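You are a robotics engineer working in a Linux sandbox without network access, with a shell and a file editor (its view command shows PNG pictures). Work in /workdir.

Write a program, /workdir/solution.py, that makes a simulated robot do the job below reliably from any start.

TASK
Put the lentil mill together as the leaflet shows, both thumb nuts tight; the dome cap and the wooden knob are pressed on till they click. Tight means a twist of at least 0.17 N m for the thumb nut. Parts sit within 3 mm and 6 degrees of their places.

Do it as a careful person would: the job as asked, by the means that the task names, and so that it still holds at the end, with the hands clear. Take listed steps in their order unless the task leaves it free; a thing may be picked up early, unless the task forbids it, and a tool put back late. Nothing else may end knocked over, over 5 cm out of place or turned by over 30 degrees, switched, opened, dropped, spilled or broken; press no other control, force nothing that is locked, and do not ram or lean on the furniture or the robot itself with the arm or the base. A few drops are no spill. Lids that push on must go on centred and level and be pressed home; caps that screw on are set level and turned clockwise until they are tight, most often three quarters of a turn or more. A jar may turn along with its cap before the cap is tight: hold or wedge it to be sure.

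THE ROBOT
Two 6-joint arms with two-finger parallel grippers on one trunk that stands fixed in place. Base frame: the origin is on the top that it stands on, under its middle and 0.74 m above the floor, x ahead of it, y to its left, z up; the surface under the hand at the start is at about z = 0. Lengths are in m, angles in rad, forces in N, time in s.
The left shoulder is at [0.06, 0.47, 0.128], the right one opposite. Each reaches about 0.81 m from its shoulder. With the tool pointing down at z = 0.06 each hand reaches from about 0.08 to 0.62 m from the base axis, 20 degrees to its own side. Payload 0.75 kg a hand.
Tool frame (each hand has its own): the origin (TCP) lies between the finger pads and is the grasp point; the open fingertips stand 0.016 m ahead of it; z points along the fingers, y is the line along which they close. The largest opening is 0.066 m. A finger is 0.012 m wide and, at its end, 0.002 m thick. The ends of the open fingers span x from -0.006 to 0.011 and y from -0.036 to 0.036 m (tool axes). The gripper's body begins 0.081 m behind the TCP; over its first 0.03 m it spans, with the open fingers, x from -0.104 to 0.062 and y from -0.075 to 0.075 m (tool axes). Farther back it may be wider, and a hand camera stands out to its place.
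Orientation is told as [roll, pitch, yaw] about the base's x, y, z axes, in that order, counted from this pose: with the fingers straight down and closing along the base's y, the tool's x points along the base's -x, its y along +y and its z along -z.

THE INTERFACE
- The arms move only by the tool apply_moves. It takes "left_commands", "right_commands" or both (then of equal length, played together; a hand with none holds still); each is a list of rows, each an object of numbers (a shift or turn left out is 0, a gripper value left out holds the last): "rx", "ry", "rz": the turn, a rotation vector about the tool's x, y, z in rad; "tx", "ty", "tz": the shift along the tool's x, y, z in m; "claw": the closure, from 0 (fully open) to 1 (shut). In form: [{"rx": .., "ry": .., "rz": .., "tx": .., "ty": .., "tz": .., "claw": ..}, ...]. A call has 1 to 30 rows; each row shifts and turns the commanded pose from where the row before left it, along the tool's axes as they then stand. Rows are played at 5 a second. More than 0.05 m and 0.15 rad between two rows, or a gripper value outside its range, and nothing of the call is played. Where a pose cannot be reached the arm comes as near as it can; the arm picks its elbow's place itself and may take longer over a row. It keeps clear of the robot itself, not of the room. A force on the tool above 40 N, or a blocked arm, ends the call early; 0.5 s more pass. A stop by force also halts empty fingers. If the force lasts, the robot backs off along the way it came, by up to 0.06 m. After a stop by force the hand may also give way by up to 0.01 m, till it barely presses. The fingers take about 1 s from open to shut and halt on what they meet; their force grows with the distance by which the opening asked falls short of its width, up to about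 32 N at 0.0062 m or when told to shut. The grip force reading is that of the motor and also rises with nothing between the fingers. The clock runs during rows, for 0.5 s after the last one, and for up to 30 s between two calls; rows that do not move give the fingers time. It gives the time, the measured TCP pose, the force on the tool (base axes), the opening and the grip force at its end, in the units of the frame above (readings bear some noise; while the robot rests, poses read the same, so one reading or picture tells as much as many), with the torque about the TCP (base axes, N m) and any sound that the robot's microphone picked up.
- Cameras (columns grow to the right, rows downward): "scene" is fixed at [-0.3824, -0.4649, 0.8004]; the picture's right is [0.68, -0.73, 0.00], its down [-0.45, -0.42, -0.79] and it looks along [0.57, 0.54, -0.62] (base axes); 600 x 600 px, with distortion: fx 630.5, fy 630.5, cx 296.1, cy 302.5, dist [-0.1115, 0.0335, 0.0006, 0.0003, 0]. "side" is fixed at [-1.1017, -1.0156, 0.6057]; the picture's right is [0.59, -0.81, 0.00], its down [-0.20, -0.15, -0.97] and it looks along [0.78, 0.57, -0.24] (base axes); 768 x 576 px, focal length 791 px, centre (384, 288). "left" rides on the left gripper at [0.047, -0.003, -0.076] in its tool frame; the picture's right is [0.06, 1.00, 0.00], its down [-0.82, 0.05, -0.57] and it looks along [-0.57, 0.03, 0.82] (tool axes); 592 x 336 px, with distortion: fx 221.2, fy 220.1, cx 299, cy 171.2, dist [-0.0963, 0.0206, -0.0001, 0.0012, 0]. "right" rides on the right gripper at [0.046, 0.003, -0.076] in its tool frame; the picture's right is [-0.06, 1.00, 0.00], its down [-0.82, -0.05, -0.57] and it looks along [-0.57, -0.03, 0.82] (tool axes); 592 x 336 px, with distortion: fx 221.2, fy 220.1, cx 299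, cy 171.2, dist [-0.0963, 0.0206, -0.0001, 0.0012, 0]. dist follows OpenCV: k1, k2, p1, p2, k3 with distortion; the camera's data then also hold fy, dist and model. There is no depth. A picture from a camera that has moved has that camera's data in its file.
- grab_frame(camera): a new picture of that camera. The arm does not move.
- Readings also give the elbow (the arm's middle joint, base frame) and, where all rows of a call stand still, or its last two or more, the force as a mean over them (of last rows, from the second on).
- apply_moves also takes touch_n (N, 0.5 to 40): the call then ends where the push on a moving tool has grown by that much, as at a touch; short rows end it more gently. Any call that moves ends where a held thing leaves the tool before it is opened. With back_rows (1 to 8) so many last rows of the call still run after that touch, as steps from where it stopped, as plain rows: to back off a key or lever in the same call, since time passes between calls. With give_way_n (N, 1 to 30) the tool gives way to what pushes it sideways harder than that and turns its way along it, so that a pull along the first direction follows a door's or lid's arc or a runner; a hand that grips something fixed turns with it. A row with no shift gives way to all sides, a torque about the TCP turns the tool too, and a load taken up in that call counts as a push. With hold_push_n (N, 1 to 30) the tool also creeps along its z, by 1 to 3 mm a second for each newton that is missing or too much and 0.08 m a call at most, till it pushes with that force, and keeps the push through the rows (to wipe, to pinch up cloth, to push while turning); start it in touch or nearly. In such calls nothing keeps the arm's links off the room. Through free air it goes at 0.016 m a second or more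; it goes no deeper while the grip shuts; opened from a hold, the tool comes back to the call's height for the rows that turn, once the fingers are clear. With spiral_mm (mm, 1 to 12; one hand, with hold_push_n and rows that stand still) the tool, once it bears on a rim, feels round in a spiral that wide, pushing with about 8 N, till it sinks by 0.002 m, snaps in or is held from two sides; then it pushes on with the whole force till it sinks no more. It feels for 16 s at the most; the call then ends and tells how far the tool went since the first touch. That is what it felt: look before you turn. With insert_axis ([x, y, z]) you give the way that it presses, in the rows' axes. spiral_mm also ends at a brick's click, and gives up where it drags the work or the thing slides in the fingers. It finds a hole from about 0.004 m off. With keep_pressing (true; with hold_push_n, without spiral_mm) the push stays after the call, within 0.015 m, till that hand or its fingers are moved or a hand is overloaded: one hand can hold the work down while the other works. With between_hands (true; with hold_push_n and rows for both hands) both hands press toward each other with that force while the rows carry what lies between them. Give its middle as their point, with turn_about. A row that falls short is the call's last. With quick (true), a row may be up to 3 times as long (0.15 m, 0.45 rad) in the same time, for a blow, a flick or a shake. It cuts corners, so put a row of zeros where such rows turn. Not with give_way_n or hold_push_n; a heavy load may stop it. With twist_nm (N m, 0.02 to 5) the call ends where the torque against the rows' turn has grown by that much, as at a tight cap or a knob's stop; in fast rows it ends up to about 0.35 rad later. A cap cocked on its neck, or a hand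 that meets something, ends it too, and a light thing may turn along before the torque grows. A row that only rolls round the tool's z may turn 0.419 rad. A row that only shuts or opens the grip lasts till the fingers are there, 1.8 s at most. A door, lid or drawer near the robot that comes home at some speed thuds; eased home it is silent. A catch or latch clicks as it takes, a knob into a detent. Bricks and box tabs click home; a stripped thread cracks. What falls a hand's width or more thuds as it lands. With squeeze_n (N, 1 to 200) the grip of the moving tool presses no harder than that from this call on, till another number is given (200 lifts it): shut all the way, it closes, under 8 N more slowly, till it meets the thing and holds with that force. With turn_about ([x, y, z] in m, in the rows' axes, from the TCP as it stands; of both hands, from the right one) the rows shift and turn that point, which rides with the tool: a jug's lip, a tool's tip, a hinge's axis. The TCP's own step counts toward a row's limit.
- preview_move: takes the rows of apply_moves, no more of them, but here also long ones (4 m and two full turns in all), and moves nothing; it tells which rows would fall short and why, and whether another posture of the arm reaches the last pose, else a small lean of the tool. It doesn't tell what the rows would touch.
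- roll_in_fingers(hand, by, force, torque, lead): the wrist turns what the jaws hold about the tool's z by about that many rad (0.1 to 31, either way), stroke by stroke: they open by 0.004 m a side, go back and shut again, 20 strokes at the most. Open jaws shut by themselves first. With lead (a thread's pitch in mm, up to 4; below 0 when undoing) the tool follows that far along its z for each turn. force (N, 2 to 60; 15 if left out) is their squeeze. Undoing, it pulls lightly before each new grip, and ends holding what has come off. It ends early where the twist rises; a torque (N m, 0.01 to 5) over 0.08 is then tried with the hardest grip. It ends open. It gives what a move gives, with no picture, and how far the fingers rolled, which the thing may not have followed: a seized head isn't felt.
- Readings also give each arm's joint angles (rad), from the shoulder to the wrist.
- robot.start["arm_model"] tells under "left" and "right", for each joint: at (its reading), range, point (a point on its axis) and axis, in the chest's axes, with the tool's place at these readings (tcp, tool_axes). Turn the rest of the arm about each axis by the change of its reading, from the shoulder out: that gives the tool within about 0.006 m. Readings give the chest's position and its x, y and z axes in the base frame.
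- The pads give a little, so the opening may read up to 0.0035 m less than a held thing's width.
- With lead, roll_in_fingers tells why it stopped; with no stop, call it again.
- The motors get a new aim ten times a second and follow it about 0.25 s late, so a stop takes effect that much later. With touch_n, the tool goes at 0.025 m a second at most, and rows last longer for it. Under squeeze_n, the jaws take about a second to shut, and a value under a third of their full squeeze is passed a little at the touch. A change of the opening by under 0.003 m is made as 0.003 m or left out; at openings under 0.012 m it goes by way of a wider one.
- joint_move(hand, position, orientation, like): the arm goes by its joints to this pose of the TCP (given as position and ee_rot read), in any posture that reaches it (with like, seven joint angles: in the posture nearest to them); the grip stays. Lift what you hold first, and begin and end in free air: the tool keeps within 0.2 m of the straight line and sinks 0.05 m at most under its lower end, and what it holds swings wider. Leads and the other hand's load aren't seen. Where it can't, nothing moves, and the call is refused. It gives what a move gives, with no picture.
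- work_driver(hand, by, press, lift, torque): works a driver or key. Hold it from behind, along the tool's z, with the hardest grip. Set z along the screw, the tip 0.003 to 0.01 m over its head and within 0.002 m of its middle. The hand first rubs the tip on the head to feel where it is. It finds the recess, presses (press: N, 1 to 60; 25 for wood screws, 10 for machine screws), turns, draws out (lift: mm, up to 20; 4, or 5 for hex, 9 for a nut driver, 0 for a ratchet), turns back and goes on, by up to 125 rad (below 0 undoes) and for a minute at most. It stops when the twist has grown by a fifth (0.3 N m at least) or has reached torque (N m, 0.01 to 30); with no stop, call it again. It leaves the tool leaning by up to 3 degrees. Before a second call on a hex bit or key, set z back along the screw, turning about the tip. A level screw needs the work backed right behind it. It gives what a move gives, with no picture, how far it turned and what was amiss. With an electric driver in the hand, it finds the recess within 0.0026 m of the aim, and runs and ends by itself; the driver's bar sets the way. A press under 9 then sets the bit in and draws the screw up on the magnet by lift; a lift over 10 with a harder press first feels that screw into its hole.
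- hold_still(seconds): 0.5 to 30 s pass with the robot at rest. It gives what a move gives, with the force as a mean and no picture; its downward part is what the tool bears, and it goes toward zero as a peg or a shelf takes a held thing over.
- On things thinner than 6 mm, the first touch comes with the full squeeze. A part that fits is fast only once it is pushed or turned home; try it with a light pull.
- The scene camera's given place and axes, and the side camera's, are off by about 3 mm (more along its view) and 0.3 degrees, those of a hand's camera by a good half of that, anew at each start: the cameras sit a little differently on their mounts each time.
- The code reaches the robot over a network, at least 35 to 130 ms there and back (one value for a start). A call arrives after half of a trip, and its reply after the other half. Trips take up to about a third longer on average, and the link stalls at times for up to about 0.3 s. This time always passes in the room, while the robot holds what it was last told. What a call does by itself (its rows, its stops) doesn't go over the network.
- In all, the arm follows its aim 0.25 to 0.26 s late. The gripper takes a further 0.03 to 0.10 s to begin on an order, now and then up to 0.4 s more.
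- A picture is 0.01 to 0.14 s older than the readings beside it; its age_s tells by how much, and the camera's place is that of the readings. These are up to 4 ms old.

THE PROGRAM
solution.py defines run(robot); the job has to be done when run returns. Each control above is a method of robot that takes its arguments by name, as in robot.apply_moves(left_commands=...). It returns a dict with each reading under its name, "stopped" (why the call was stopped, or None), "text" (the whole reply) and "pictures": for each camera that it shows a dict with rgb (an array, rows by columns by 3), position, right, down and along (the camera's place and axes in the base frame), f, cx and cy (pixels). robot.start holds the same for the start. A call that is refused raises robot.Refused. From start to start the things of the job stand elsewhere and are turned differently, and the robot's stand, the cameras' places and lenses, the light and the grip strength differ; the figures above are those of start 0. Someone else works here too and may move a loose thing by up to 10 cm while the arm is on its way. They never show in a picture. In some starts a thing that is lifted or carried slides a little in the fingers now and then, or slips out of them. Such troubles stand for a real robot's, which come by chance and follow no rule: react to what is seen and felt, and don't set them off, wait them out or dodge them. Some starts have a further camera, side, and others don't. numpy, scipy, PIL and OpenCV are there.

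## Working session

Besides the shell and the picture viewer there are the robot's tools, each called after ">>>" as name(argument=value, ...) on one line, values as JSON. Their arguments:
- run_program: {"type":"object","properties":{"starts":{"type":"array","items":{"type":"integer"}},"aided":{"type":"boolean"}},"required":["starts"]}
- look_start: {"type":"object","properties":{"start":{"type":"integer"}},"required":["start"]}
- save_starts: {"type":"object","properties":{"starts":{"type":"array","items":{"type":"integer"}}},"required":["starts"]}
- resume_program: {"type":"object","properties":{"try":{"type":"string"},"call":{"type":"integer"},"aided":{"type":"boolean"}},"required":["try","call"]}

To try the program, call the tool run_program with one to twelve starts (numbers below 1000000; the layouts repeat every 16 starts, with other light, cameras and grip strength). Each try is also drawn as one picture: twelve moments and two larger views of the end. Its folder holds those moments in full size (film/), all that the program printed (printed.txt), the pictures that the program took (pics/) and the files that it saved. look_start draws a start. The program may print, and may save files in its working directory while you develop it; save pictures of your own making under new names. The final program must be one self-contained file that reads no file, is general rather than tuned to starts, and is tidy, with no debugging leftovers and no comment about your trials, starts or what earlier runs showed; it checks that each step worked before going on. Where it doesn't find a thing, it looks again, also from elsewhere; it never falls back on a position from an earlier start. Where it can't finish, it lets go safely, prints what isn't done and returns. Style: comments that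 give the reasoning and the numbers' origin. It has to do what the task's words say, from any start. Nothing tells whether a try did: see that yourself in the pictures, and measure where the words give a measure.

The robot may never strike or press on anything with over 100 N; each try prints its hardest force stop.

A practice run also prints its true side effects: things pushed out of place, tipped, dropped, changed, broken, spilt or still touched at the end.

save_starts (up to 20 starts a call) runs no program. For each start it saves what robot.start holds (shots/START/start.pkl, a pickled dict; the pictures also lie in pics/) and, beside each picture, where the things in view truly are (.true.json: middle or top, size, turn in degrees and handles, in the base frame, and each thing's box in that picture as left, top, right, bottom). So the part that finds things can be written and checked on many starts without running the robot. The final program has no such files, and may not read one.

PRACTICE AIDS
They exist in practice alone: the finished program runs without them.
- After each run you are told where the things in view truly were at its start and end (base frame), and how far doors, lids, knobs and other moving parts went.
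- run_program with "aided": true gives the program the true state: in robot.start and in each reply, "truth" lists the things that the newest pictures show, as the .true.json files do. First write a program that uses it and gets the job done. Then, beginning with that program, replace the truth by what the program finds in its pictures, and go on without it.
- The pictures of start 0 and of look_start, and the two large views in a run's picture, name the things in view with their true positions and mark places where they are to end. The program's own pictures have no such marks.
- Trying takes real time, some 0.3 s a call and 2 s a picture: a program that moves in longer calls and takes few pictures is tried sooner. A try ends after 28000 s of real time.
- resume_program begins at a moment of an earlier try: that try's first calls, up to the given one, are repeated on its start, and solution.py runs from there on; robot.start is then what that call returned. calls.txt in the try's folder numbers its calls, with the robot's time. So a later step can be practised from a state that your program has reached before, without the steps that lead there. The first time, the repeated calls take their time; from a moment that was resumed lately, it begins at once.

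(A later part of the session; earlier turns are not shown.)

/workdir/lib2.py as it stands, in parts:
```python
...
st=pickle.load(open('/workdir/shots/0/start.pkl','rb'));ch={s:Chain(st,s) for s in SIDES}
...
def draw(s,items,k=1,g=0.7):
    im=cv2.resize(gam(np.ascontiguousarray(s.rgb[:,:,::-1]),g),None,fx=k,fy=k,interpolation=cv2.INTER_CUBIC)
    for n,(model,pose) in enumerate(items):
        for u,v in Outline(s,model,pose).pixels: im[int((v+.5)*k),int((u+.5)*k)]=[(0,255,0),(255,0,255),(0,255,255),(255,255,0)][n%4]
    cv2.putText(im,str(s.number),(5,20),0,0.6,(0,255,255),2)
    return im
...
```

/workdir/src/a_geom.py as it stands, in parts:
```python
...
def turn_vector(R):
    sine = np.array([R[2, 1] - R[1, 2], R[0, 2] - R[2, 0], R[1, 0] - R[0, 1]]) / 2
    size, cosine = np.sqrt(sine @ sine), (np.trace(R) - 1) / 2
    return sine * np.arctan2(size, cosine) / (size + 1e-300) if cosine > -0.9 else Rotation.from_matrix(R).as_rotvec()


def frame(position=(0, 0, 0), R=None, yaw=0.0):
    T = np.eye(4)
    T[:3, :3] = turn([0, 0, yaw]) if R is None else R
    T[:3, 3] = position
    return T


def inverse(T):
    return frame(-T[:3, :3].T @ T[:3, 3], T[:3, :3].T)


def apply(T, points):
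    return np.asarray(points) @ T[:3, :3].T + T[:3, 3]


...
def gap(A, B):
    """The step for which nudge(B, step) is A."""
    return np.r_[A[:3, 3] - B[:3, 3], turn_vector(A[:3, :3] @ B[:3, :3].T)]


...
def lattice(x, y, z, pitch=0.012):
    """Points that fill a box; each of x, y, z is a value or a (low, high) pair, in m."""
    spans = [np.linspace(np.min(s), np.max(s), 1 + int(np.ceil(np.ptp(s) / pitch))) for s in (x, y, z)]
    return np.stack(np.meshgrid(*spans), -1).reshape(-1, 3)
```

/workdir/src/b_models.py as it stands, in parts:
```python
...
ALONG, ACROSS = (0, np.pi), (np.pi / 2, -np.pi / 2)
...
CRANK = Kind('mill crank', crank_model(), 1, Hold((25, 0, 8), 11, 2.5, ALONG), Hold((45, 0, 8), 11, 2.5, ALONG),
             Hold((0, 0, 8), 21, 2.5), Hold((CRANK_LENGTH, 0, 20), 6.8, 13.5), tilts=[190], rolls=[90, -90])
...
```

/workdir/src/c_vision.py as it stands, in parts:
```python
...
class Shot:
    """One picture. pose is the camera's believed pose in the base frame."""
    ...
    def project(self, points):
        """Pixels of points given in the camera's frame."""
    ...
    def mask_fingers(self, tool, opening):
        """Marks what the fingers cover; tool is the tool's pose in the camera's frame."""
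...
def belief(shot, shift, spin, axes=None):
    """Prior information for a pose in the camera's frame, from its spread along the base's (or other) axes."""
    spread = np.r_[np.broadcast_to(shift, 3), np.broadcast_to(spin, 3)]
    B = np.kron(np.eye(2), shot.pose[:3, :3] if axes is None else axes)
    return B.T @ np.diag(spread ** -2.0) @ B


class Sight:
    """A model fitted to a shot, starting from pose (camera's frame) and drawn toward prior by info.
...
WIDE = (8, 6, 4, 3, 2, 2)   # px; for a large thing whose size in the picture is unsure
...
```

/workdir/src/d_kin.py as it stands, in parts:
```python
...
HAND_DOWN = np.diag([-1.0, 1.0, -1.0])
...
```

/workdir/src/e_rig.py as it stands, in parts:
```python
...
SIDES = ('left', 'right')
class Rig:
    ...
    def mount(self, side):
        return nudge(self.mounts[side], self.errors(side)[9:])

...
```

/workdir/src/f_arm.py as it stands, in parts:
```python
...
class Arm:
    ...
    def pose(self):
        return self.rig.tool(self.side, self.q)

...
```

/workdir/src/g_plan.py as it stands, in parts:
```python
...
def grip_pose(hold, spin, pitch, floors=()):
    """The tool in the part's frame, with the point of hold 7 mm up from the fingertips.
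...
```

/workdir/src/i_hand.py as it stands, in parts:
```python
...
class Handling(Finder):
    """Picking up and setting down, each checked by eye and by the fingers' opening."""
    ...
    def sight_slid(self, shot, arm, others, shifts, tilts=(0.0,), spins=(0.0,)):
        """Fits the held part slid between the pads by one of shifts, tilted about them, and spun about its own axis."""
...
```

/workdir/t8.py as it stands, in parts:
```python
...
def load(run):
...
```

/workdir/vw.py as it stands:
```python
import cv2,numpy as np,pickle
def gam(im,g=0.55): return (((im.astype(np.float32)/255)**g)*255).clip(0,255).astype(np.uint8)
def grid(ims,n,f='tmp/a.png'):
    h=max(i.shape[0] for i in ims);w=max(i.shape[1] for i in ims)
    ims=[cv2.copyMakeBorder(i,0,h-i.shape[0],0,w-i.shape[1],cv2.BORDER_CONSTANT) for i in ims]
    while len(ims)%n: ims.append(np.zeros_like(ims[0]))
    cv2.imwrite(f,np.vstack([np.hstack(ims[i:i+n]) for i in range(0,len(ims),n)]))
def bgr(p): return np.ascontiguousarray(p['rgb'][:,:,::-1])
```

View /workdir/tmp/a.png

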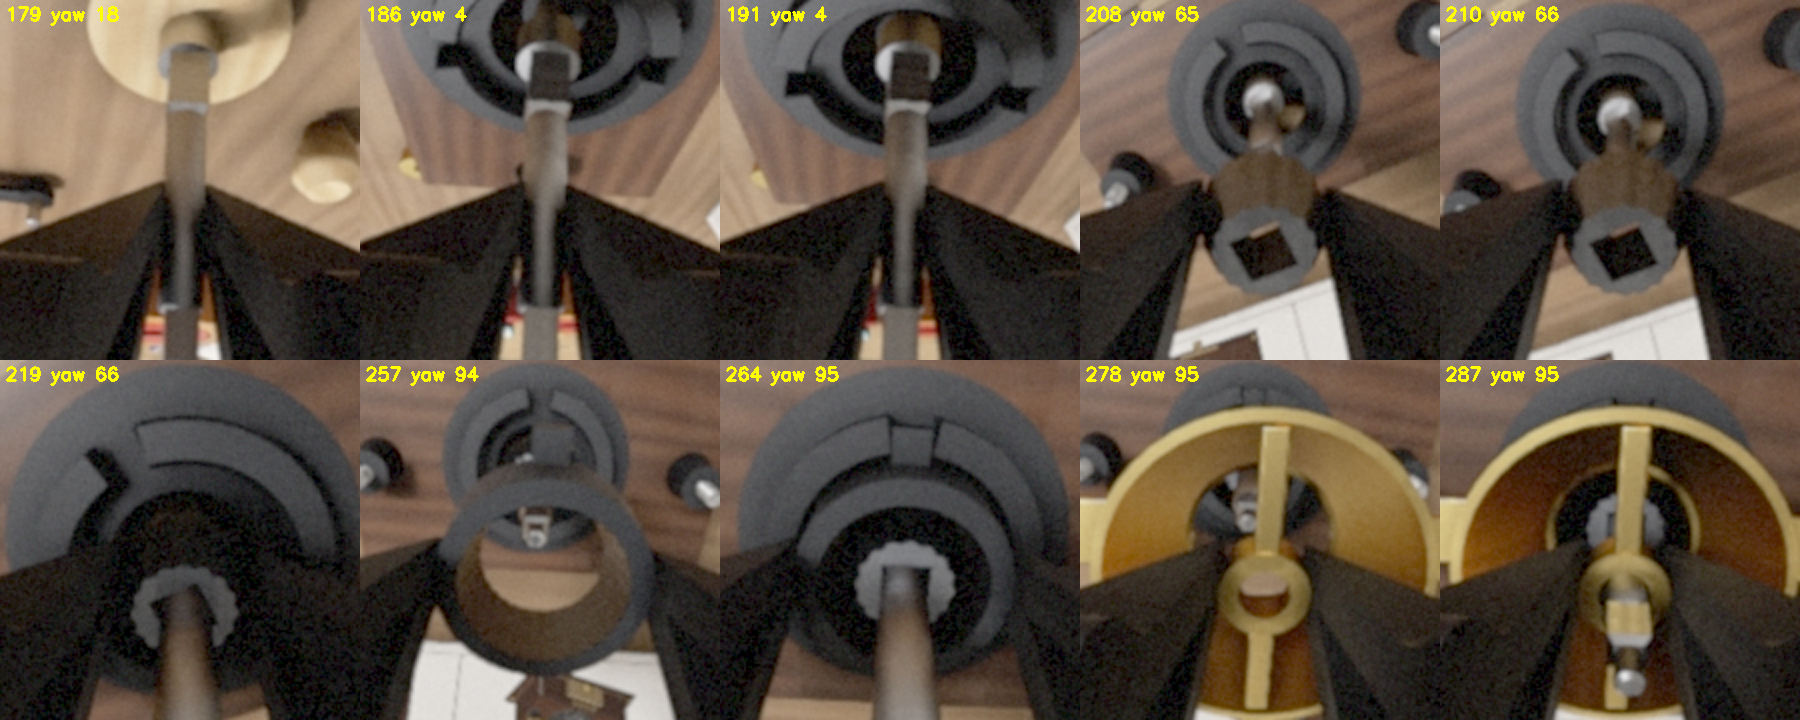

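```bash
cd /workdir && sed -n '150,318p' src/i_hand.py | grep -v "# DEV"; cat lib2.py
```

```text
        """Where a part on the table is, within reach px of where it was thought to be; None if it isn't there."""
        kind = part.kind
        turns = half_turn(8) / 2 if kind.fold == 4 else half_turn(12) if kind is RING else (0,)
        guesses = [part.place @ frame(yaw=t) for t in (turns if abs(part.place[2, 2]) > 0.95 else (0,))]
        if kind.fold in (1, 2) or not stands(part.place):
            guesses += [nudge(part.place, np.r_[0, 0, 0, 0, 0, t]) for t in (-0.15, 0.15)]
        sight, same = (self.sight_on_table(shot, kind, some, 0.02, reach) for some in (guesses, guesses[:1]))
        if kind is RING and same and same.score > sight.score - 0.015:
            sight = same   # its lugs count for little in the score, so a new heading has to earn its place
        if kind is DRAWER and stands(part.place):
            # From afar it is much the same back to front; from here the right way round scores 0.1 to 0.2 more.
            about = [guess @ frame((0.088, 0, 0), yaw=np.pi) for guess in guesses]
            other = self.sight_on_table(shot, kind, about, 0.02, reach)
            sight = other if sight and other and other.score > sight.score + 0.03 else sight
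        if not sight or sight.score < (0.36 if stands(part.place) else 0.28):
            return None
        return part.alike(upright(sight.place) if stands(part.place) else sight.place)

    def lies_otherwise(self, shot, part):
        """Whether a close shot shows a fallen part at another rest than was thought; if so, that is noted."""
        thought = Lead(part.kind, part.place)
        leads = [thought, *self.rivals(shot, thought)]
        for lead in leads:
            self.rate(lead, [shot])
        best = max(leads, key=lambda lead: lead.evidence)
        if best.score < 0.4 or best.evidence < 1.3 * thought.evidence or abs(best.place[2, 2] - part.place[2, 2]) < 0.5:
            return False
        self.put(part, best.place)
        return True

    def sight_lugs(self, shot, pose, others):
        """The ring may have turned about its own axis in the fingers, which only its lugs tell."""
        others, info = others + [(RING_BODY, pose)], belief(shot, 0.0002, (0.002, 0.002, 0.03), pose[:3, :3].T)
        sights = [Sight(shot, RING_LUGS, pose @ frame(yaw=t), info, others=others, reaches=(2, 2))
                  for t in (0, -0.05, 0.05, -0.1, 0.1, -0.15, 0.15, -0.2, 0.2)]
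        best = max(sights, key=lambda sight: sight.score)
        return best.pose if best.score > max(0.4, sights[0].score + 0.15) else pose

    def sight_slid(self, shot, arm, others, shifts, tilts=(0.0,), spins=(0.0,)):
        """Fits the held part slid between the pads by one of shifts, tilted about them, and spun about its own axis."""
        mount, model, pads = self.rig.mount(arm.side), arm.held.kind.model, frame((0.002, 0, 0.009))
        shifts, found = shifts @ mount[:3, :3], []
        for tilt, spin in product(tilts, spins):
            pose = inverse(mount) @ pads @ frame(R=turn((0, tilt, 0))) @ inverse(pads) @ arm.grip @ frame(yaw=spin)
            outline = Outline(shot, model, pose, others)
            if len(outline.points) >= 12:
                scores = outline.agreement(apply(pose, outline.points) + shifts[:, None]) - 0.1 * abs(tilt)
                found.append((scores.max(), frame(shifts[scores.argmax()]) @ pose))
        info = belief(shot, (0.003, 0.0005, 0.003), (0.005, 0.1 if len(tilts) > 1 else 0.008, 0.03), mount[:3, :3])
        sights = [Sight(shot, model, pose, info, others=others) for _, pose in sorted(found, key=lambda f: -f[0])[:5]]
        return max(sights, key=lambda sight: sight.score, default=None)

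    def sight_held(self, shot, arm, first=False):
        """Corrects the held part's pose in the hand; tells whether it was made out. At first it is not yet lifted."""
        kind, mount, others = arm.held.kind, self.rig.mount(arm.side), self.screens(shot, arm.held)
        # The ways in which it may have moved, the simplest first, each with the least score that bears it out.
        if first:
            shot = shot.by_tint() if kind is CAP else shot
            spread = (0.0012, 0.0006, 0.001), (0.005, 0.005, 0.1)
            ways = [(0.38, lattice((-0.004, 0.004), 0, (-0.001, 0.001), 0.0005))]
        else:
            spread = (0.001, 0.0005, 0.0005), (0.005, 0.008, 0.03)
            shifts = lattice((-0.007, 0.007), 0, (-0.007, 0.012), 0.001)
            ways = [(0.5, shifts), (0.45, shifts, np.linspace(-0.48, 0.48, 33))]
        sight = Sight(shot, kind.model, inverse(mount) @ arm.grip, belief(shot, *spread, mount[:3, :3]), others=others)
        if kind is SPINDLE and not first and sight.score < 0.45:
            ways.append((0.5, shifts, np.linspace(-0.15, 0.15, 7), np.linspace(-0.7, 0.7, 11)))
        # A looser fit scores up to 0.11 better by chance alone, and a round part fits at almost any tilt.
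        bar = sight.score + 0.12
        for least, *way in ways:
            slid = self.sight_slid(shot, arm, others, *way)
            if slid and slid.score > max(least, bar):
                sight, bar = slid, slid.score + 0.04
        if kind is RING:
            sight.pose = self.sight_lugs(shot, sight.pose, others)
        if sight.score > 0.3:
            arm.grip = mount @ sight.pose
        return sight.score > 0.3

    def close_on(self, arm, part, place, hold, grip):
        """From just above a part at place, brings the tool to grip (part's frame) and closes the fingers."""
        try:
            arm.arrive(place @ grip, 0.005 * UP)
            arm.fingers(0.0)
            if not hold.fits(arm.opening):
                raise Trouble('the fingers did not close on the %s' % part.kind.name)
        except Trouble:
            if part.state == 'loose':
                part.lose()
                part.misses.append(part.cloud.mean(0))
            arm.fingers(hold.jaws)
            raise
        # The fingers have centred it; it still stands where it did, which tells its height and its lean.
        arm.held, arm.hold, arm.grip, part.state = part, hold, inverse(arm.pose) @ place, 'held'
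        arm.grip[:3, 3] -= (0, apply(arm.grip, hold.point)[1], 0)

    def grasp(self, arm, *how):
        self.close_on(arm, *how)
        self.sight_held(arm.look(), arm, first=True)

    def take(self, part, plan):
        """Picks up a loose part. Returns False, with the part's place corrected, if it lies otherwise than planned."""
        arm, planned, rise = plan.arm, part.place, headroom(part.kind, part.place, plan.grip)
        self.make_way(arm)
        self.travel(arm, lifted(planned @ plan.grip, rise), plan.hold.jaws)
        for reach in (24, 8):
            shot = arm.look()
            if part.tumbled and self.lies_otherwise(shot, part):
                return False
            place = self.sight_loose(shot, part, reach)
            if place is None:
                part.state = 'missing'
                part.misses.append(part.cloud.mean(0))
                raise Trouble('the %s is not where it was' % part.kind.name)
            self.put(part, part.kind.grounded(place, planned))
            over = lifted(place @ plan.grip, rise)
            if (np.hypot(*gap(place, planned)[:2]) > 0.012 or abs(gap(place, planned)[5]) > 0.15
                    or any(arm.rough(tool, 0.01) is None for tool in (over, place @ plan.grip))):
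                return False
            if np.hypot(*gap(over, arm.pose)[:2]) < 0.004 and abs(gap(over, arm.pose)[5]) < 0.05:
                break
            arm.glide(over, rest=2)
        self.grasp(arm, part, place, plan.hold, plan.grip)
        arm.glide(lifted(arm.pose, 0.03), rest=0)
        return True

    def let_go(self, arm, state, play=0.008):
        """Opens the fingers a little and draws the hand straight up."""
        part = arm.held
        part.place = arm.pose @ arm.grip
        arm.relax()
        arm.fingers(min(FULL_OPENING, arm.hold.width + play))
        arm.held, part.state = None, state
        self.rise_clear(arm)

    def set_down(self, arm, place):
        """Stands the held part on the table."""
        part = arm.held
        self.travel(arm, lifted(place, 0.025) @ inverse(arm.grip))
        self.sight_held(arm.look(), arm)
        tool = lifted(place, -0.002) @ inverse(arm.grip)
        if arm.rough(tool, 0.0) is None:   # it has turned in the fingers, and no reach is left to make up for that
            tool = lifted(arm.pose, -part.kind.foot(arm.pose @ arm.grip) - 0.002)
            part.tumbled = True
        try:
            arm.glide(lifted(tool, max(0.0, 0.001 - apply(tool, FINGER_TIP)[:, 2].min())), speed=0.03)
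        except Trouble:
            if not arm.reply['stopped']:
                raise
            part.tumbled = True   # it has met the table sooner than was thought, or has left the fingers
        self.let_go(arm, 'loose', play=0.012)
        part.place = part.kind.grounded(part.place, place)
        if part.tumbled:
            part.lose()   # it may have rolled, or fallen over again

    def put_aside(self, arm):
        """Sets the held part down wherever there is room, the same way up as it was taken."""
        part, grip = arm.held, Grip(0, arm.hold, inverse(arm.grip))
        planner, poses = Planner(self, part), headings(part.kind, UP if stands(part.place) else part.place[2, :3])
        places = [frame(spot) @ pose for spot in self.spots(part) for pose in poses]
        self.set_down(arm, min(places, key=lambda place: planner.on_table(arm, place, grip)))
import pickle,sys,numpy as np,glob,cv2;cv2.setNumThreads(1)
exec(''.join(open(f).read() for f in sorted(glob.glob('/workdir/src/[a-y]_*.py'))))
np.set_printoptions(suppress=True,precision=3,linewidth=200)
def loadall(p):
    o=[]
    with open(p,'rb') as f:
        while 1:
            try:o.append(pickle.load(f))
            except EOFError: return o
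st=pickle.load(open('/workdir/shots/0/start.pkl','rb'));ch={s:Chain(st,s) for s in SIDES}
def log(*a): pass
from vw import grid,gam
def mkshot(d):
    s=Shot.__new__(Shot);s.rgb=cv2.imdecode(d['png'],1);s.image=cv2.GaussianBlur(s.rgb.astype(np.float32),(0,0),0.6)
    for k in('focal','centre','dist','pose','side','q','opening','tool','number','truth','tag'): setattr(s,k,d.get(k))
    s.free=np.ones(s.rgb.shape[:2],bool);s.field=s.tinted=None
    if s.side: s.mask_fingers(inverse(s.pose)@s.tool,s.opening)
    return s
def shots_of(run): return {d['number']:mkshot(d) for d in loadall(f'/workdir/runs/{run}/shots.pkl')}
def draw(s,items,k=1,g=0.7):
    im=cv2.resize(gam(np.ascontiguousarray(s.rgb[:,:,::-1]),g),None,fx=k,fy=k,interpolation=cv2.INTER_CUBIC)
    for n,(model,pose) in enumerate(items):
        for u,v in Outline(s,model,pose).pixels: im[int((v+.5)*k),int((u+.5)*k)]=[(0,255,0),(255,0,255),(0,255,255),(255,255,0)][n%4]
    cv2.putText(im,str(s.number),(5,20),0,0.6,(0,255,255),2)
    return im
MODELS={k.name:k.model for k,_ in STEPS};MODELS['']=MILL
def shots_in(run,lo=0,hi=10**9,tags=None):
    o={}
    with open(f'/workdir/runs/{run}/shots.pkl','rb') as f:
        while 1:
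            try: d=pickle.load(f)
            except EOFError: return o
            if d['number']>hi: return o
            if d['number']>=lo and (tags is None or d['tag'] in tags): o[d['number']]=mkshot(d)
```

```bash
cd /workdir && sed -n '1,215p' src/c_vision.py | grep -v "# DEV"
```

```text
# ----------------------------------------------------------------------------
# Pictures, and fitting a model's edges to them
# ----------------------------------------------------------------------------

# Two convex hulls (blade, knuckle) that cover a finger as its camera sees it:
# mm in the tool's frame, y counted outward from the finger's inner face.
FINGER_HULLS = ([(8, -0.5, 17), (-4, 0.5, 13.6), (-26.6, 6.9, -59.7), (14.5, 3, -55), (18, 32, -44), (-14, 35, -58)],
                [(24, 8, -44), (25.4, 32, -45), (-2, 51, -51), (8, 34, -72), (-15, 10, -66)])


def edge_directions(image, free, scale=1.0):
    """Edge strength (0 to 1) times the cosine and sine of twice the edge normal's angle.

    scale is the picture's pixels per pixel of image.
    """
    gx, gy = (cv2.Sobel(image, cv2.CV_32F, *d, scale=0.125) for d in ((1, 0), (0, 1)))
    xx, yy, xy = (gx * gx).sum(2), (gy * gy).sum(2), (gx * gy).sum(2)
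    floor = (scale * (2.5 + 0.045 * np.linalg.norm(image, axis=2))) ** 2
    field = np.dstack([xx - yy, 2 * xy]) * (free / (xx + yy + floor))[..., None]
    return cv2.GaussianBlur(field.astype(np.float32), (0, 0), 0.8)


def stencil_of(pixels, normals):
    """Edge points as a template for edge_directions, and the pixel of its corner."""
    nx, ny = normals.T
    cells = np.round(pixels).astype(int)
    low, size = cells.min(0), np.ptp(cells, axis=0) + 1
    stencil = np.zeros((size[1], size[0], 2), np.float32)
    np.add.at(stencil, tuple((cells - low).T[::-1]), np.c_[nx * nx - ny * ny, 2 * nx * ny] / len(cells))
    return stencil, low


class Shot:
    """One picture. pose is the camera's believed pose in the base frame."""

    def __init__(self, picture):
        self.rgb = picture['rgb']
        self.image = cv2.GaussianBlur(self.rgb.astype(np.float32), (0, 0), 0.6)
        self.focal = np.array([picture['f'], picture.get('fy', picture['f'])], float)
        self.centre = np.array([picture['cx'], picture['cy']], float)
        self.dist = np.array(picture.get('dist', np.zeros(5)), float)
        u, _, v = np.linalg.svd(np.array([picture['right'], picture['down'], picture['along']], float).T)
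        self.pose = frame(picture['position'], u @ v)
        self.free = np.ones(self.rgb.shape[:2], bool)
        self.field = self.tinted = None

    def project(self, points):
        """Pixels of points given in the camera's frame."""
        depth = np.maximum(points[..., 2], 0.01)
        x, y = points[..., 0] / depth, points[..., 1] / depth
        k1, k2, p1, p2 = self.dist[:4]
        r2 = x * x + y * y
        k = 1 + np.minimum(r2, 4) * (k1 + k2 * np.minimum(r2, 4))
        return np.stack([x * k + 2 * p1 * x * y + p2 * (r2 + 2 * x * x),
                         y * k + 2 * p2 * x * y + p1 * (r2 + 2 * y * y)], -1) * self.focal + self.centre

    def shows(self, pixels, margin=3):
        height, width = self.free.shape
        u, v = pixels[..., 0], pixels[..., 1]
        inside = (u > margin) & (u < width - 1 - margin) & (v > margin) & (v < height - 1 - margin)
        return inside & self.free[np.clip(v + 0.5, 0, height - 1).astype(int),
                                  np.clip(u + 0.5, 0, width - 1).astype(int)]

    def mask_fingers(self, tool, opening):
        """Marks what the fingers cover; tool is the tool's pose in the camera's frame."""
        covered = np.zeros(self.free.shape, np.uint8)
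        s = np.linspace(0, 1, 5)[:, None, None]
        for side in (-1, 1):
            for hull in FINGER_HULLS:
                corners = np.array(hull) * [MM, side * MM, MM] + [0, side * opening / 2, 0]
                i, j = np.triu_indices(len(corners), 1)
                pixels = self.project(apply(tool, (corners[i] * s + corners[j] * (1 - s)).reshape(-1, 3)))
                cv2.fillConvexPoly(covered, cv2.convexHull(np.round(pixels).astype(np.int32)), 1)
        self.free = cv2.dilate(covered, np.ones((5, 5), np.uint8)) == 0

    def by_tint(self):
        """The shot in yellowness and brightness: a brass dome's outline is soft in the one, but sharp in the other."""
        if self.tinted is None:
            soft = cv2.GaussianBlur(self.image, (0, 0), 0.7)
            yellow = (soft[..., :2].mean(2) - soft[..., 2]) / (soft.mean(2) + 20)
            self.tinted = copy(self)
            self.tinted.image = np.dstack([250 * (yellow - np.median(yellow)), 0.7 * self.image.mean(2)])
            self.tinted.field = None
        return self.tinted

    def directions(self):
        if self.field is None:
            self.field = edge_directions(self.image, self.free)
        return self.field

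    def sample(self, pixels):
        pixels = pixels.astype(np.float32)
        return cv2.remap(self.image, pixels[..., 0], pixels[..., 1], cv2.INTER_LINEAR,
                         borderMode=cv2.BORDER_REPLICATE)


class Outline:
    """The edge points of a model that a shot should show, with the model at pose in the camera's frame."""

    def __init__(self, shot, model, pose, others=()):
        self.shot = shot
        eye = inverse(pose)[:3, 3]
        points, tangents = model.edges(eye)
        seen = apply(pose, points)
        pixels = shot.project(seen)
        along = shot.project(seen + tangents @ pose[:3, :3].T * 0.1 * MM) - pixels
        full = 0.1 * MM * shot.focal[0] / np.maximum(seen[:, 2], 0.01)
        keep = (seen[:, 2] > 0.02) & (np.linalg.norm(along, axis=1) > 0.2 * full)
        shown = shot.shows(pixels)
        self.share = shown[keep].sum() / max(1, keep.sum())   # of the model, in the picture and clear of the fingers
        keep &= shown
        keep[keep] = ~model.hides(points[keep], eye)
        for other, place in others:
            back = inverse(place)
            keep[keep] = ~other.hides(apply(back, seen[keep]), back[:3, 3])
        self.points, self.pixels = points[keep], pixels[keep]
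        self.along = unit(along[keep])
        self.normals = self.along[:, ::-1] * [1, -1]

    def measure(self, reach):
        """Steps in brightness or colour across each edge point, within reach px: offsets and strengths."""
        s = np.arange(-reach - 1.0, reach + 1.01, 0.5)
        line = self.pixels[:, None] + s[:, None] * self.normals[:, None]
        profile = sum(self.shot.sample(line + k * self.along[:, None]) for k in (-1.2, 0, 1.2)) / 3
        step = np.linalg.norm(profile[:, 2:] - profile[:, :-2], axis=2)
        a, b, c = step[:, :-2], step[:, 1:-1], step[:, 2:]
        peak = (b > a) & (b >= c) & self.shot.shows(line[:, 2:-2], 1)
        offsets = s[2:-2] + 0.25 * (a - c) / np.minimum(a - 2 * b + c, -1e-6) * peak
        # Grain and wood figure both grow with brightness, so a step counts relative to it.
        strength = b / (2.5 + 0.045 * np.linalg.norm(profile[:, 2:-2], axis=2)) * peak
        return offsets, strength

    def match(self, reach):
        """For each point the likeliest edge: its offset in px and a weight from 0 to 1."""
        offsets, strength = self.measure(reach)
        trust = strength ** 2 / (strength ** 2 + 1.0)
        best = (trust * np.exp(-1.0 * (offsets / reach) ** 2)).argmax(1)
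        rows = np.arange(len(best))
        return offsets[rows, best], trust[rows, best]

    def agreement(self, seen):
        """How well the points lie on like-directed edges, for each row of seen: their places in the camera's frame."""
        nx, ny = self.normals.T
        field = cv2.remap(self.shot.directions(), self.shot.project(seen).astype(np.float32), None, cv2.INTER_LINEAR)
        return (field[..., 0] * (nx * nx - ny * ny) + field[..., 1] * 2 * nx * ny).mean(1)

    def slide(self, reach):
        """The same for every shift of up to reach px."""
        field = cv2.copyMakeBorder(self.shot.directions(), reach, reach, reach, reach, cv2.BORDER_CONSTANT)
        stencil, (u, v) = stencil_of(self.pixels, self.normals)
        patch = field[v:v + stencil.shape[0] + 2 * reach, u:u + stencil.shape[1] + 2 * reach]
        return cv2.matchTemplate(patch, stencil, cv2.TM_CCORR)


def pose_rows(outline, pose):
    """How far each edge point moves across its edge (px) with nudge(pose, step)."""
    arms = outline.points @ pose[:3, :3].T
    seen = arms + pose[:3, 3]
    base = outline.shot.project(seen)
    shift = np.stack([((outline.shot.project(seen + 1e-5 * e) - base) * outline.normals).sum(1)
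                      for e in np.eye(3)], 1) / 1e-5
    return np.hstack([shift, np.cross(arms, shift)])


def belief(shot, shift, spin, axes=None):
    """Prior information for a pose in the camera's frame, from its spread along the base's (or other) axes."""
    spread = np.r_[np.broadcast_to(shift, 3), np.broadcast_to(spin, 3)]
    B = np.kron(np.eye(2), shot.pose[:3, :3] if axes is None else axes)
    return B.T @ np.diag(spread ** -2.0) @ B


class Sight:
    """A model fitted to a shot, starting from pose (camera's frame) and drawn toward prior by info.

    score is the share of the expected edges that the picture bears out.
    """

    def __init__(self, shot, model, pose, info, prior=None, others=(), reaches=(4, 3, 2, 2)):
        prior = pose if prior is None else prior
        self.shot, self.pose, self.info = shot, pose, np.zeros((6, 6))
        self.score, self.count, self.share = 0.0, 0, 0.0
        for reach in reaches:
            outline = Outline(shot, model, self.pose, others)
            if len(outline.points) < 12:
                self.score = 0.0
                return
            offsets, trust = outline.match(reach)
            J, step = pose_rows(outline, self.pose), np.zeros(6)
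            # Edges scatter by 0.25 px, but neighbours err alike: each counts as good to 1 px only.
            for width in (reach, reach / 2, reach / 3):
                weight = trust / (1 + ((offsets - J @ step) / width) ** 2) ** 2
                self.info = J.T @ (J * weight[:, None])
                step = np.linalg.solve(self.info + info, J.T @ (weight * offsets) - info @ gap(self.pose, prior))
            self.pose = nudge(self.pose, step)
            left = offsets - J @ step
            self.score = float(np.mean(trust * np.exp(-(left / 0.7) ** 2)))
            self.count, self.share = len(left), outline.share

    @property
    def place(self):
        return self.shot.pose @ self.pose

    def evidence(self):
        """The edges borne out beyond chance: this ranks poses that show more or less of the model."""
        return (self.score - 0.3) * self.count


WIDE = (8, 6, 4, 3, 2, 2)   # px; for a large thing whose size in the picture is unsure


def seek(shot, model, guesses, info, reach, others=(), tries=2, reaches=(4, 3, 2, 2), rank=lambda sight: sight.score):
    """Slides each guess (base frame) over the shot by up to reach px, fits the best few, and gives the best by rank."""
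    found = []
    for guess in guesses:
```

```bash
cd /workdir && export PYTHONPATH=/workdir:$PYTHONPATH OPENBLAS_NUM_THREADS=1 && sed -n '215,232p' src/c_vision.py && sed -n '1,84p' src/e_rig.py | grep -v "^$" | head -60 && sed -n '200,256p' src/f_arm.py | grep -v "# DEV" && grep -n "def screens" -A14 src/*.py | cut -d- -f3- | cut -c1-140; sed -n 1,14p src/b_models.py
```

```text
    for guess in guesses:
        pose = inverse(shot.pose) @ guess
        outline = Outline(shot, model, pose, others)
        if len(outline.points) >= 12:
            scores = outline.slide(reach)
            row, column = np.unravel_index(scores.argmax(), scores.shape)
            found.append((scores[row, column], outline, pose, np.array([column, row]) - reach))
    sights = []
    for _, outline, pose, shift in sorted(found, key=lambda f: -f[0])[:tries]:
        J = pose_rows(outline, pose)
        step = np.linalg.solve(J.T @ J + info, J.T @ (outline.normals @ shift))
        sights.append(Sight(shot, model, nudge(pose, step), info, pose, others, reaches))
    return max(sights, key=rank, default=None)


class TopView:
    """The table in a shot, drawn as from straight above, 1 mm to the pixel, for finding flat outlines."""

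# ----------------------------------------------------------------------------
# Calibration: the mill is screwed down, so it serves as the yardstick for the
# joints' zero errors, their sag and the seat of each hand's camera.
# ----------------------------------------------------------------------------
SIDES = ('left', 'right')
class Rig:
    """True poses from joint readings, and the mill's pose, refined with each sight of the mill."""
    # Per arm: 6 zero errors (told as 2 to 6 degrees in all), sag of shoulder, elbow
    # and wrist (rad per N m), the camera's shift and turn. Then the mill's x, y, z, yaw.
    ARM_SPREAD = np.r_[np.radians([1.5, 1, 1, 3, 1.5, 3]), 0.001, 0.002, 0.01, [2 * MM] * 3, np.radians([0.2] * 3)]
    SPREAD = np.r_[ARM_SPREAD, ARM_SPREAD, 0.006, 0.006, 0.0003, 0.01]
    def __init__(self, start):
        self.chains = {side: Chain(start, side) for side in SIDES}
        self.mounts = {side: inverse(self.chains[side].tool) @ Shot(start['pictures'][side]).pose for side in SIDES}
        self.x = np.zeros(len(self.SPREAD))
        self.mill_guess = None
        self.sights = []
    def errors(self, side):
        return self.x[15 * SIDES.index(side):][:15]
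    @property
    def mill(self):
        return nudge(self.mill_guess, np.r_[self.x[30:33], 0, 0, self.x[33]])
    def sag_rows(self, side, q):
        """Each joint's turn per unit of the three sags, under the weights of a light arm's links."""
        T, axes, pivots = self.chains[side].links(q)
        centres = [(pivots[1] + pivots[2]) / 2, (pivots[2] + pivots[4]) / 2, 0.6 * pivots[4] + 0.4 * T[:3, 3]]
        rows = np.zeros((6, 3))
        for joint, link in ((1, 0), (2, 1), (3, 2), (4, 2)):
            lever = (np.array(centres[link:]) - pivots[joint]).sum(0)
            rows[joint, link] = 7.0 * (lever[0] * axes[joint][1] - lever[1] * axes[joint][0])
        return rows
    def offsets(self, side, q):
        errors = self.errors(side)
        return errors[:6] + self.sag_rows(side, q) @ errors[6:9]
    def tool(self, side, q):
        return self.chains[side].forward(q + self.offsets(side, q))
    def mount(self, side):
        return nudge(self.mounts[side], self.errors(side)[9:])
    def place(self, shot):
        """Gives a hand camera's shot its true pose by the present calibration."""
        shot.tool = self.tool(shot.side, shot.q)
        shot.pose = shot.tool @ self.mount(shot.side)
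        shot.mask_fingers(inverse(self.mount(shot.side)), shot.opening)
    def learn(self, sight):
        shot = sight.shot
        # A single posture strays from the model by about 0.15 mm and 0.05 degrees.
        stray = np.diag(np.r_[[0.15 * MM] * 3, np.radians([0.05] * 3)] ** 2)
        info = np.linalg.solve(np.eye(6) + sight.info @ stray, sight.info)
        self.sights.append((shot.side, shot.q, self.sag_rows(shot.side, shot.q), sight.pose, info))
        for rounds in range(4 if len(self.sights) < 12 else 2):
            H, g = np.diag(self.SPREAD ** -2.0), -self.x / self.SPREAD ** 2
            for side, q, sag, seen, info in self.sights:
                miss, J = self.compare(side, q, sag, seen)
                weight = 1 / (1 + miss @ info @ miss / 30) if rounds else 1 / (1 + miss @ info @ miss / 30) ** 0.5
                H += weight * J.T @ info @ J
                g += weight * J.T @ info @ miss
            self.x += np.linalg.solve(H, g)
    def compare(self, side, q, sag, seen):
        """The mill as seen less the mill as expected (camera's frame), and how the latter moves with x."""
        errors, mill = self.errors(side), self.mill
            # Its stops scatter by a millimetre, so the longer it tries, the more will do.
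            if np.hypot(*miss[:2]) < tolerance + 0.1 * MM * attempt and abs(miss[2]) < (2 + 0.5 * attempt) * MM:
                return

    def dip(self, depth, speed=0.015):
        """Lowers (or raises) the tool by the shoulder alone: level with the shoulder, that is straight down,
        and the other joints stay stuck just where they were set."""
        rate = self.chain.jacobian(self.q)[1][2, 1]
        start, end = self.aim_q.copy(), self.aim_q.copy()
        start[1] = self.q[1] + self.trim[1] - np.sign(rate * depth) * BAND[1]
        end[1] = start[1] - depth / rate
        self.play(list(np.linspace(start, end, 2 + int(abs(depth) / speed * 5))[1:]) + [end])

    def ease(self, rise):
        """Raises the tool from a push, when its aim is unsure by 10 mm: in small steps, till the readings show it."""
        goal, step = self.pose[2, 3] + rise, np.array([0, 0.0025 / self.chain.jacobian(self.q)[1][2, 1], 0, 0, 0, 0])
        for _ in range(12):
            if self.pose[2, 3] < goal - 0.001:
                self.play([self.aim_q + step])

    def poise(self, goal, point, drop, tolerance):
        """Sets the tool where a dip by drop will bring it to goal."""
        q = self.need(goal)
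        q[1] += drop / self.chain.jacobian(q)[1][2, 1]
        hover = self.rig.tool(self.side, q)
        miss = self.miss(hover, point)
        if np.hypot(*miss[:2]) > tolerance or abs(miss[2]) > 0.0025 or np.abs(gap(hover, self.pose)[3:]).max() > 0.015:
            self.settle(hover, point, tolerance)

    def feel(self, push, spiral):
        """Lets the robot rub the held part round on a rim (spiral, in mm) and push it in where it sinks."""
        self.note(self.robot.apply_moves(**{self.side + '_commands': [{}] * 5}, hold_push_n=push, spiral_mm=spiral,
                                         insert_axis=(-self.aim[2, :3]).tolist()))
        self.lose_aim()

    def roll(self, wrist, step=0.4, **options):
        """Turns the last joint alone, to the reading wrist."""
        end = np.r_[self.aim_q[:5], wrist]
        self.play(list(np.linspace(self.aim_q, end, 2 + int(abs(wrist - self.aim_q[5]) / step))[1:]) + [end], **options)

    def relax(self):
        """Takes any push off, so that the hand stays where it is when the fingers open."""
        self.play([self.q + self.trim])

    def fingers(self, width, squeeze=200):
        self.play([self.aim_q] * 3, width, squeeze_n=squeeze)

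    def look(self):
        reply = self.robot.grab_frame(camera=self.side)
        self.listen(reply)
        shot = Shot(reply['pictures'][self.side])
        q = self.chain.solve(shot.pose @ inverse(self.rig.mounts[self.side]), self.q)
        self.q = self.q if q is None else q
        shot.side, shot.q, shot.opening = self.side, self.q, self.opening
        self.rig.place(shot)
src/h_find.py:18:    def screens(self, shot, *sought):
        """What may hide the things sought (parts, or MILL) in a shot, with poses in the camera's frame."""
        things = [(part.kind.model, part.place) for part in self.those('perched', 'fitted') if part not in sought]
        things += [(arm.held.kind.model, arm.pose @ arm.grip) for arm in self.arms if arm.held not in (None, *sought)]
        things += [] if MILL in sought else [(MILL, self.rig.mill)]
        return [(model, inverse(shot.pose) @ place) for model, place in things]

    def room_shots(self):
        """Pictures of the whole table: from the fixed cameras, then from each hand."""
        for camera in ('scene', 'side'):
            if camera in self.robot.start['pictures']:
                yield Shot(self.robot.grab_frame(camera=camera)['pictures'][camera])
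        for arm in self.arms:
            inward = -np.sign(arm.chain.shoulder[1])
            arm.anchor(arm.need(frame((0.3, -0.2 * inward, 0.3), hand_axes(0.9 * inward))))


# ----------------------------------------------------------------------------
# The mill and its parts, in mm as measured in close pictures. Each frame has z
# up from the thing's foot. The mill's x runs from the drawer's side to the
# back, its y along the two studs.
# ----------------------------------------------------------------------------

PLINTH = 8.0           # also the floor of the drawer's opening
DECK = 66.0            # top of the wooden body
FRONT = -52.0
STUD_Y = 70.0
POST_TOP = DECK + 20   # the hopper's ears lie here
STUD_TOP = DECK + 34.8
```

```bash
cd /workdir && export PYTHONPATH=/workdir:$PYTHONPATH OPENBLAS_NUM_THREADS=1 && cat > pic.py <<'EOF'
from lib2 import *
import json
from types import SimpleNamespace as NS
def pic(run,n,side='left',opening=None):
    f=f'/workdir/runs/{run}/pics/{n:03d}_{side}';j=json.load(open(f+'.json'));j['rgb']=cv2.imread(f+'.png')[:,:,::-1].copy()
    s=Shot(j);s.number=n;s.side=side
    if opening is not None: s.opening=opening;s.mask_fingers(inverse(MOUNT[side]),opening)
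    return s
MOUNT={s:inverse(ch[s].tool)@Shot(st['pictures'][s]).pose for s in SIDES}
EOF
cat > tmp/c1.py <<'EOF'
from pic import *
R='033_start123';mount=MOUNT['left']
S={n:pic(R,n,opening=0.0095) for n in (574,578,580,588,590)}
info=belief(S[578],(0.004,0.003,0.004),(0.03,0.1,0.05),mount[:3,:3])
best=max((Sight(S[580],CRANK.model,inverse(mount)@frame((dx,0,dz))@inverse(grip_pose(CRANK.hold,sp,ln)),info,reaches=WIDE) for sp in ALONG for ln in np.arange(-0.5,0.51,0.05) for dx in (-0.003,0,0.003) for dz in (-0.003,0,0.003)),key=lambda s:s.score)
print(best.score,best.count,(mount@best.pose)[:3,3]*1e3,turn_vector((mount@best.pose)[:3,:3]@HAND_DOWN))
grip=mount@best.pose
ims=[]
job=NS(rig=NS(mount=lambda s:mount),screens=lambda *a:[])
job.sight_slid=lambda *a,**k:Handling.sight_slid(job,*a,**k)
for n in (578,580,588,590):
    arm=NS(side='left',held=NS(kind=CRANK),grip=grip)
    s0=Sight(S[n],CRANK.model,inverse(mount)@grip,belief(S[n],(0.001, 0.0005, 0.0005), (0.005, 0.008, 0.03),mount[:3,:3]))
    sh=lattice((-0.007, 0.007), 0, (-0.007, 0.012), 0.001)
    a=job.sight_slid(S[n],arm,[],sh);b=job.sight_slid(S[n],arm,[],sh,np.linspace(-0.48, 0.48, 33))
    for x in (s0,a,b): print(n,'%.2f %d'%(x.score,x.count),gap(mount@x.pose,grip)*1e3)
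    im=draw(S[n],[(CRANK.model,s0.pose),(CRANK.model,b.pose)],3,0.5);ims.append(im[100:780,720:1080])
grid(ims,4)
EOF
python3 tmp/c1.py
```

```text
0.49746949873601 246 [26.038  1.56  18.346] [0.014 0.089 0.005]
578 0.48 245 [ 0.029  0.011 -0.011  0.437  0.23   0.749]
578 0.49 245 [ 0.042  0.012 -0.047  0.449  0.579  0.609]
578 0.49 245 [ 0.095  0.01  -0.216  0.382  2.894  0.658]
580 0.49 246 [ 0.005  0.002 -0.012  0.216  0.069  0.085]
580 0.49 246 [ 0.006 -0.    -0.015  0.202  0.281  0.034]
580 0.50 246 [ 0.006  0.003 -0.011  0.224  0.143  0.071]
588 0.23 244 [ 0.222 -0.446 -0.091 -0.571 -0.392 -7.852]
588 0.29 249 [ -2.529  -0.494  11.55   -0.03   -2.269 -11.191]
588 0.42 230 [  1.02   -0.061  -7.403   0.873 242.265  -3.757]
590 0.24 247 [ 0.617  0.352 -0.146  0.013 -4.7    8.325]
590 0.27 248 [-0.941  0.079  9.817  0.927 -1.251 -0.252]
590 0.42 231 [  1.137  -0.105  -7.872   0.861 243.68   -5.735]
```

View /workdir/tmp/a.png

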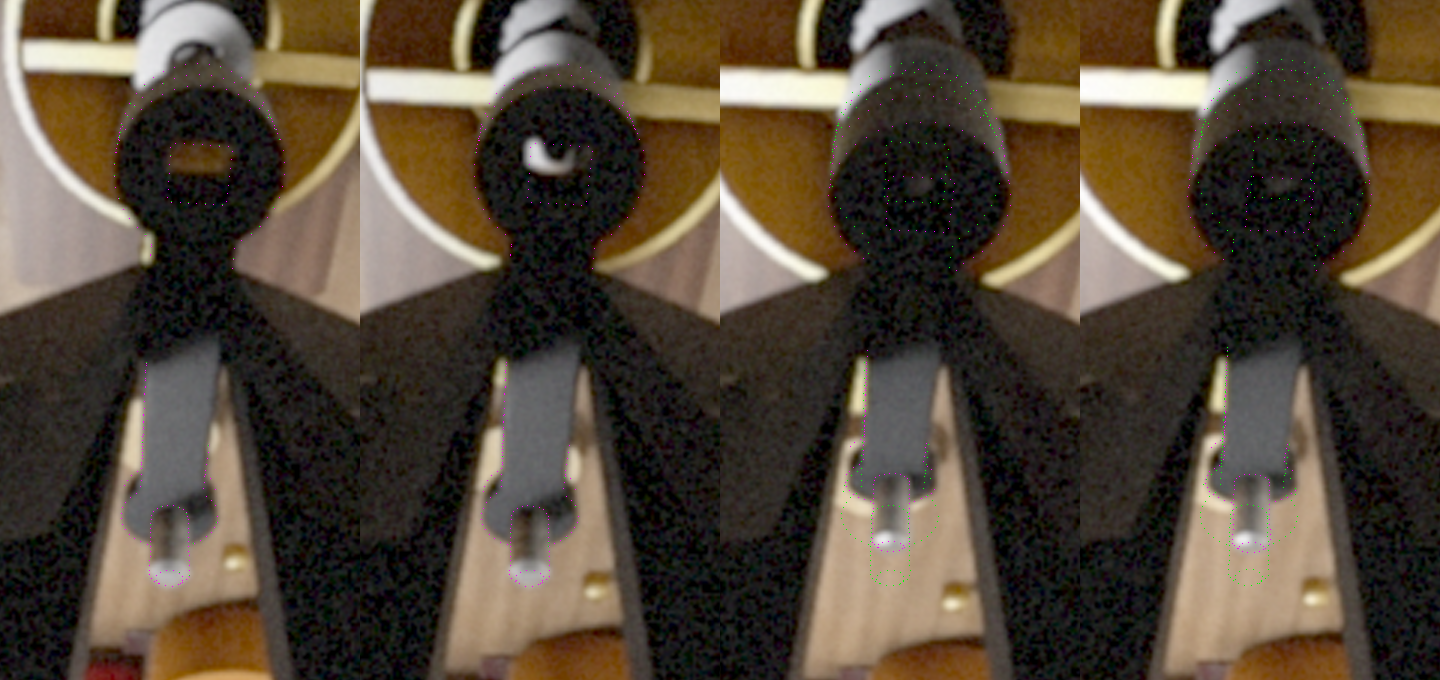

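```bash
cd /workdir && export PYTHONPATH=/workdir:$PYTHONPATH OPENBLAS_NUM_THREADS=1 && cat > tmp/c2.py <<'EOF'
from pic import *
R='033_start123';ims=[]
for n in (287,321,323,424,426,533,535,539,578,580):
    s=pic(R,n);P=apply(inverse(s.pose),np.array([0.345,0.07,0.10]));u,v=s.project(P)
    u,v=int(u),int(v);im=cv2.copyMakeBorder(gam(s.rgb[:,:,::-1],0.5),80,80,80,80,0)[v+80-50:v+80+70,u+80-50:u+80+50] if 0<u<592 and -20<v<336 else np.zeros((120,100,3),np.uint8)
    im=cv2.resize(im,None,fx=3,fy=3,interpolation=cv2.INTER_CUBIC);cv2.putText(im,'%d %.0f'%(n,np.degrees(np.arctan2(s.pose[1,0],s.pose[0,0]))),(5,20),0,0.6,(0,255,255),2);ims.append(im)
grid(ims,5)
EOF
python3 tmp/c2.py
```

```text
(no output)
```

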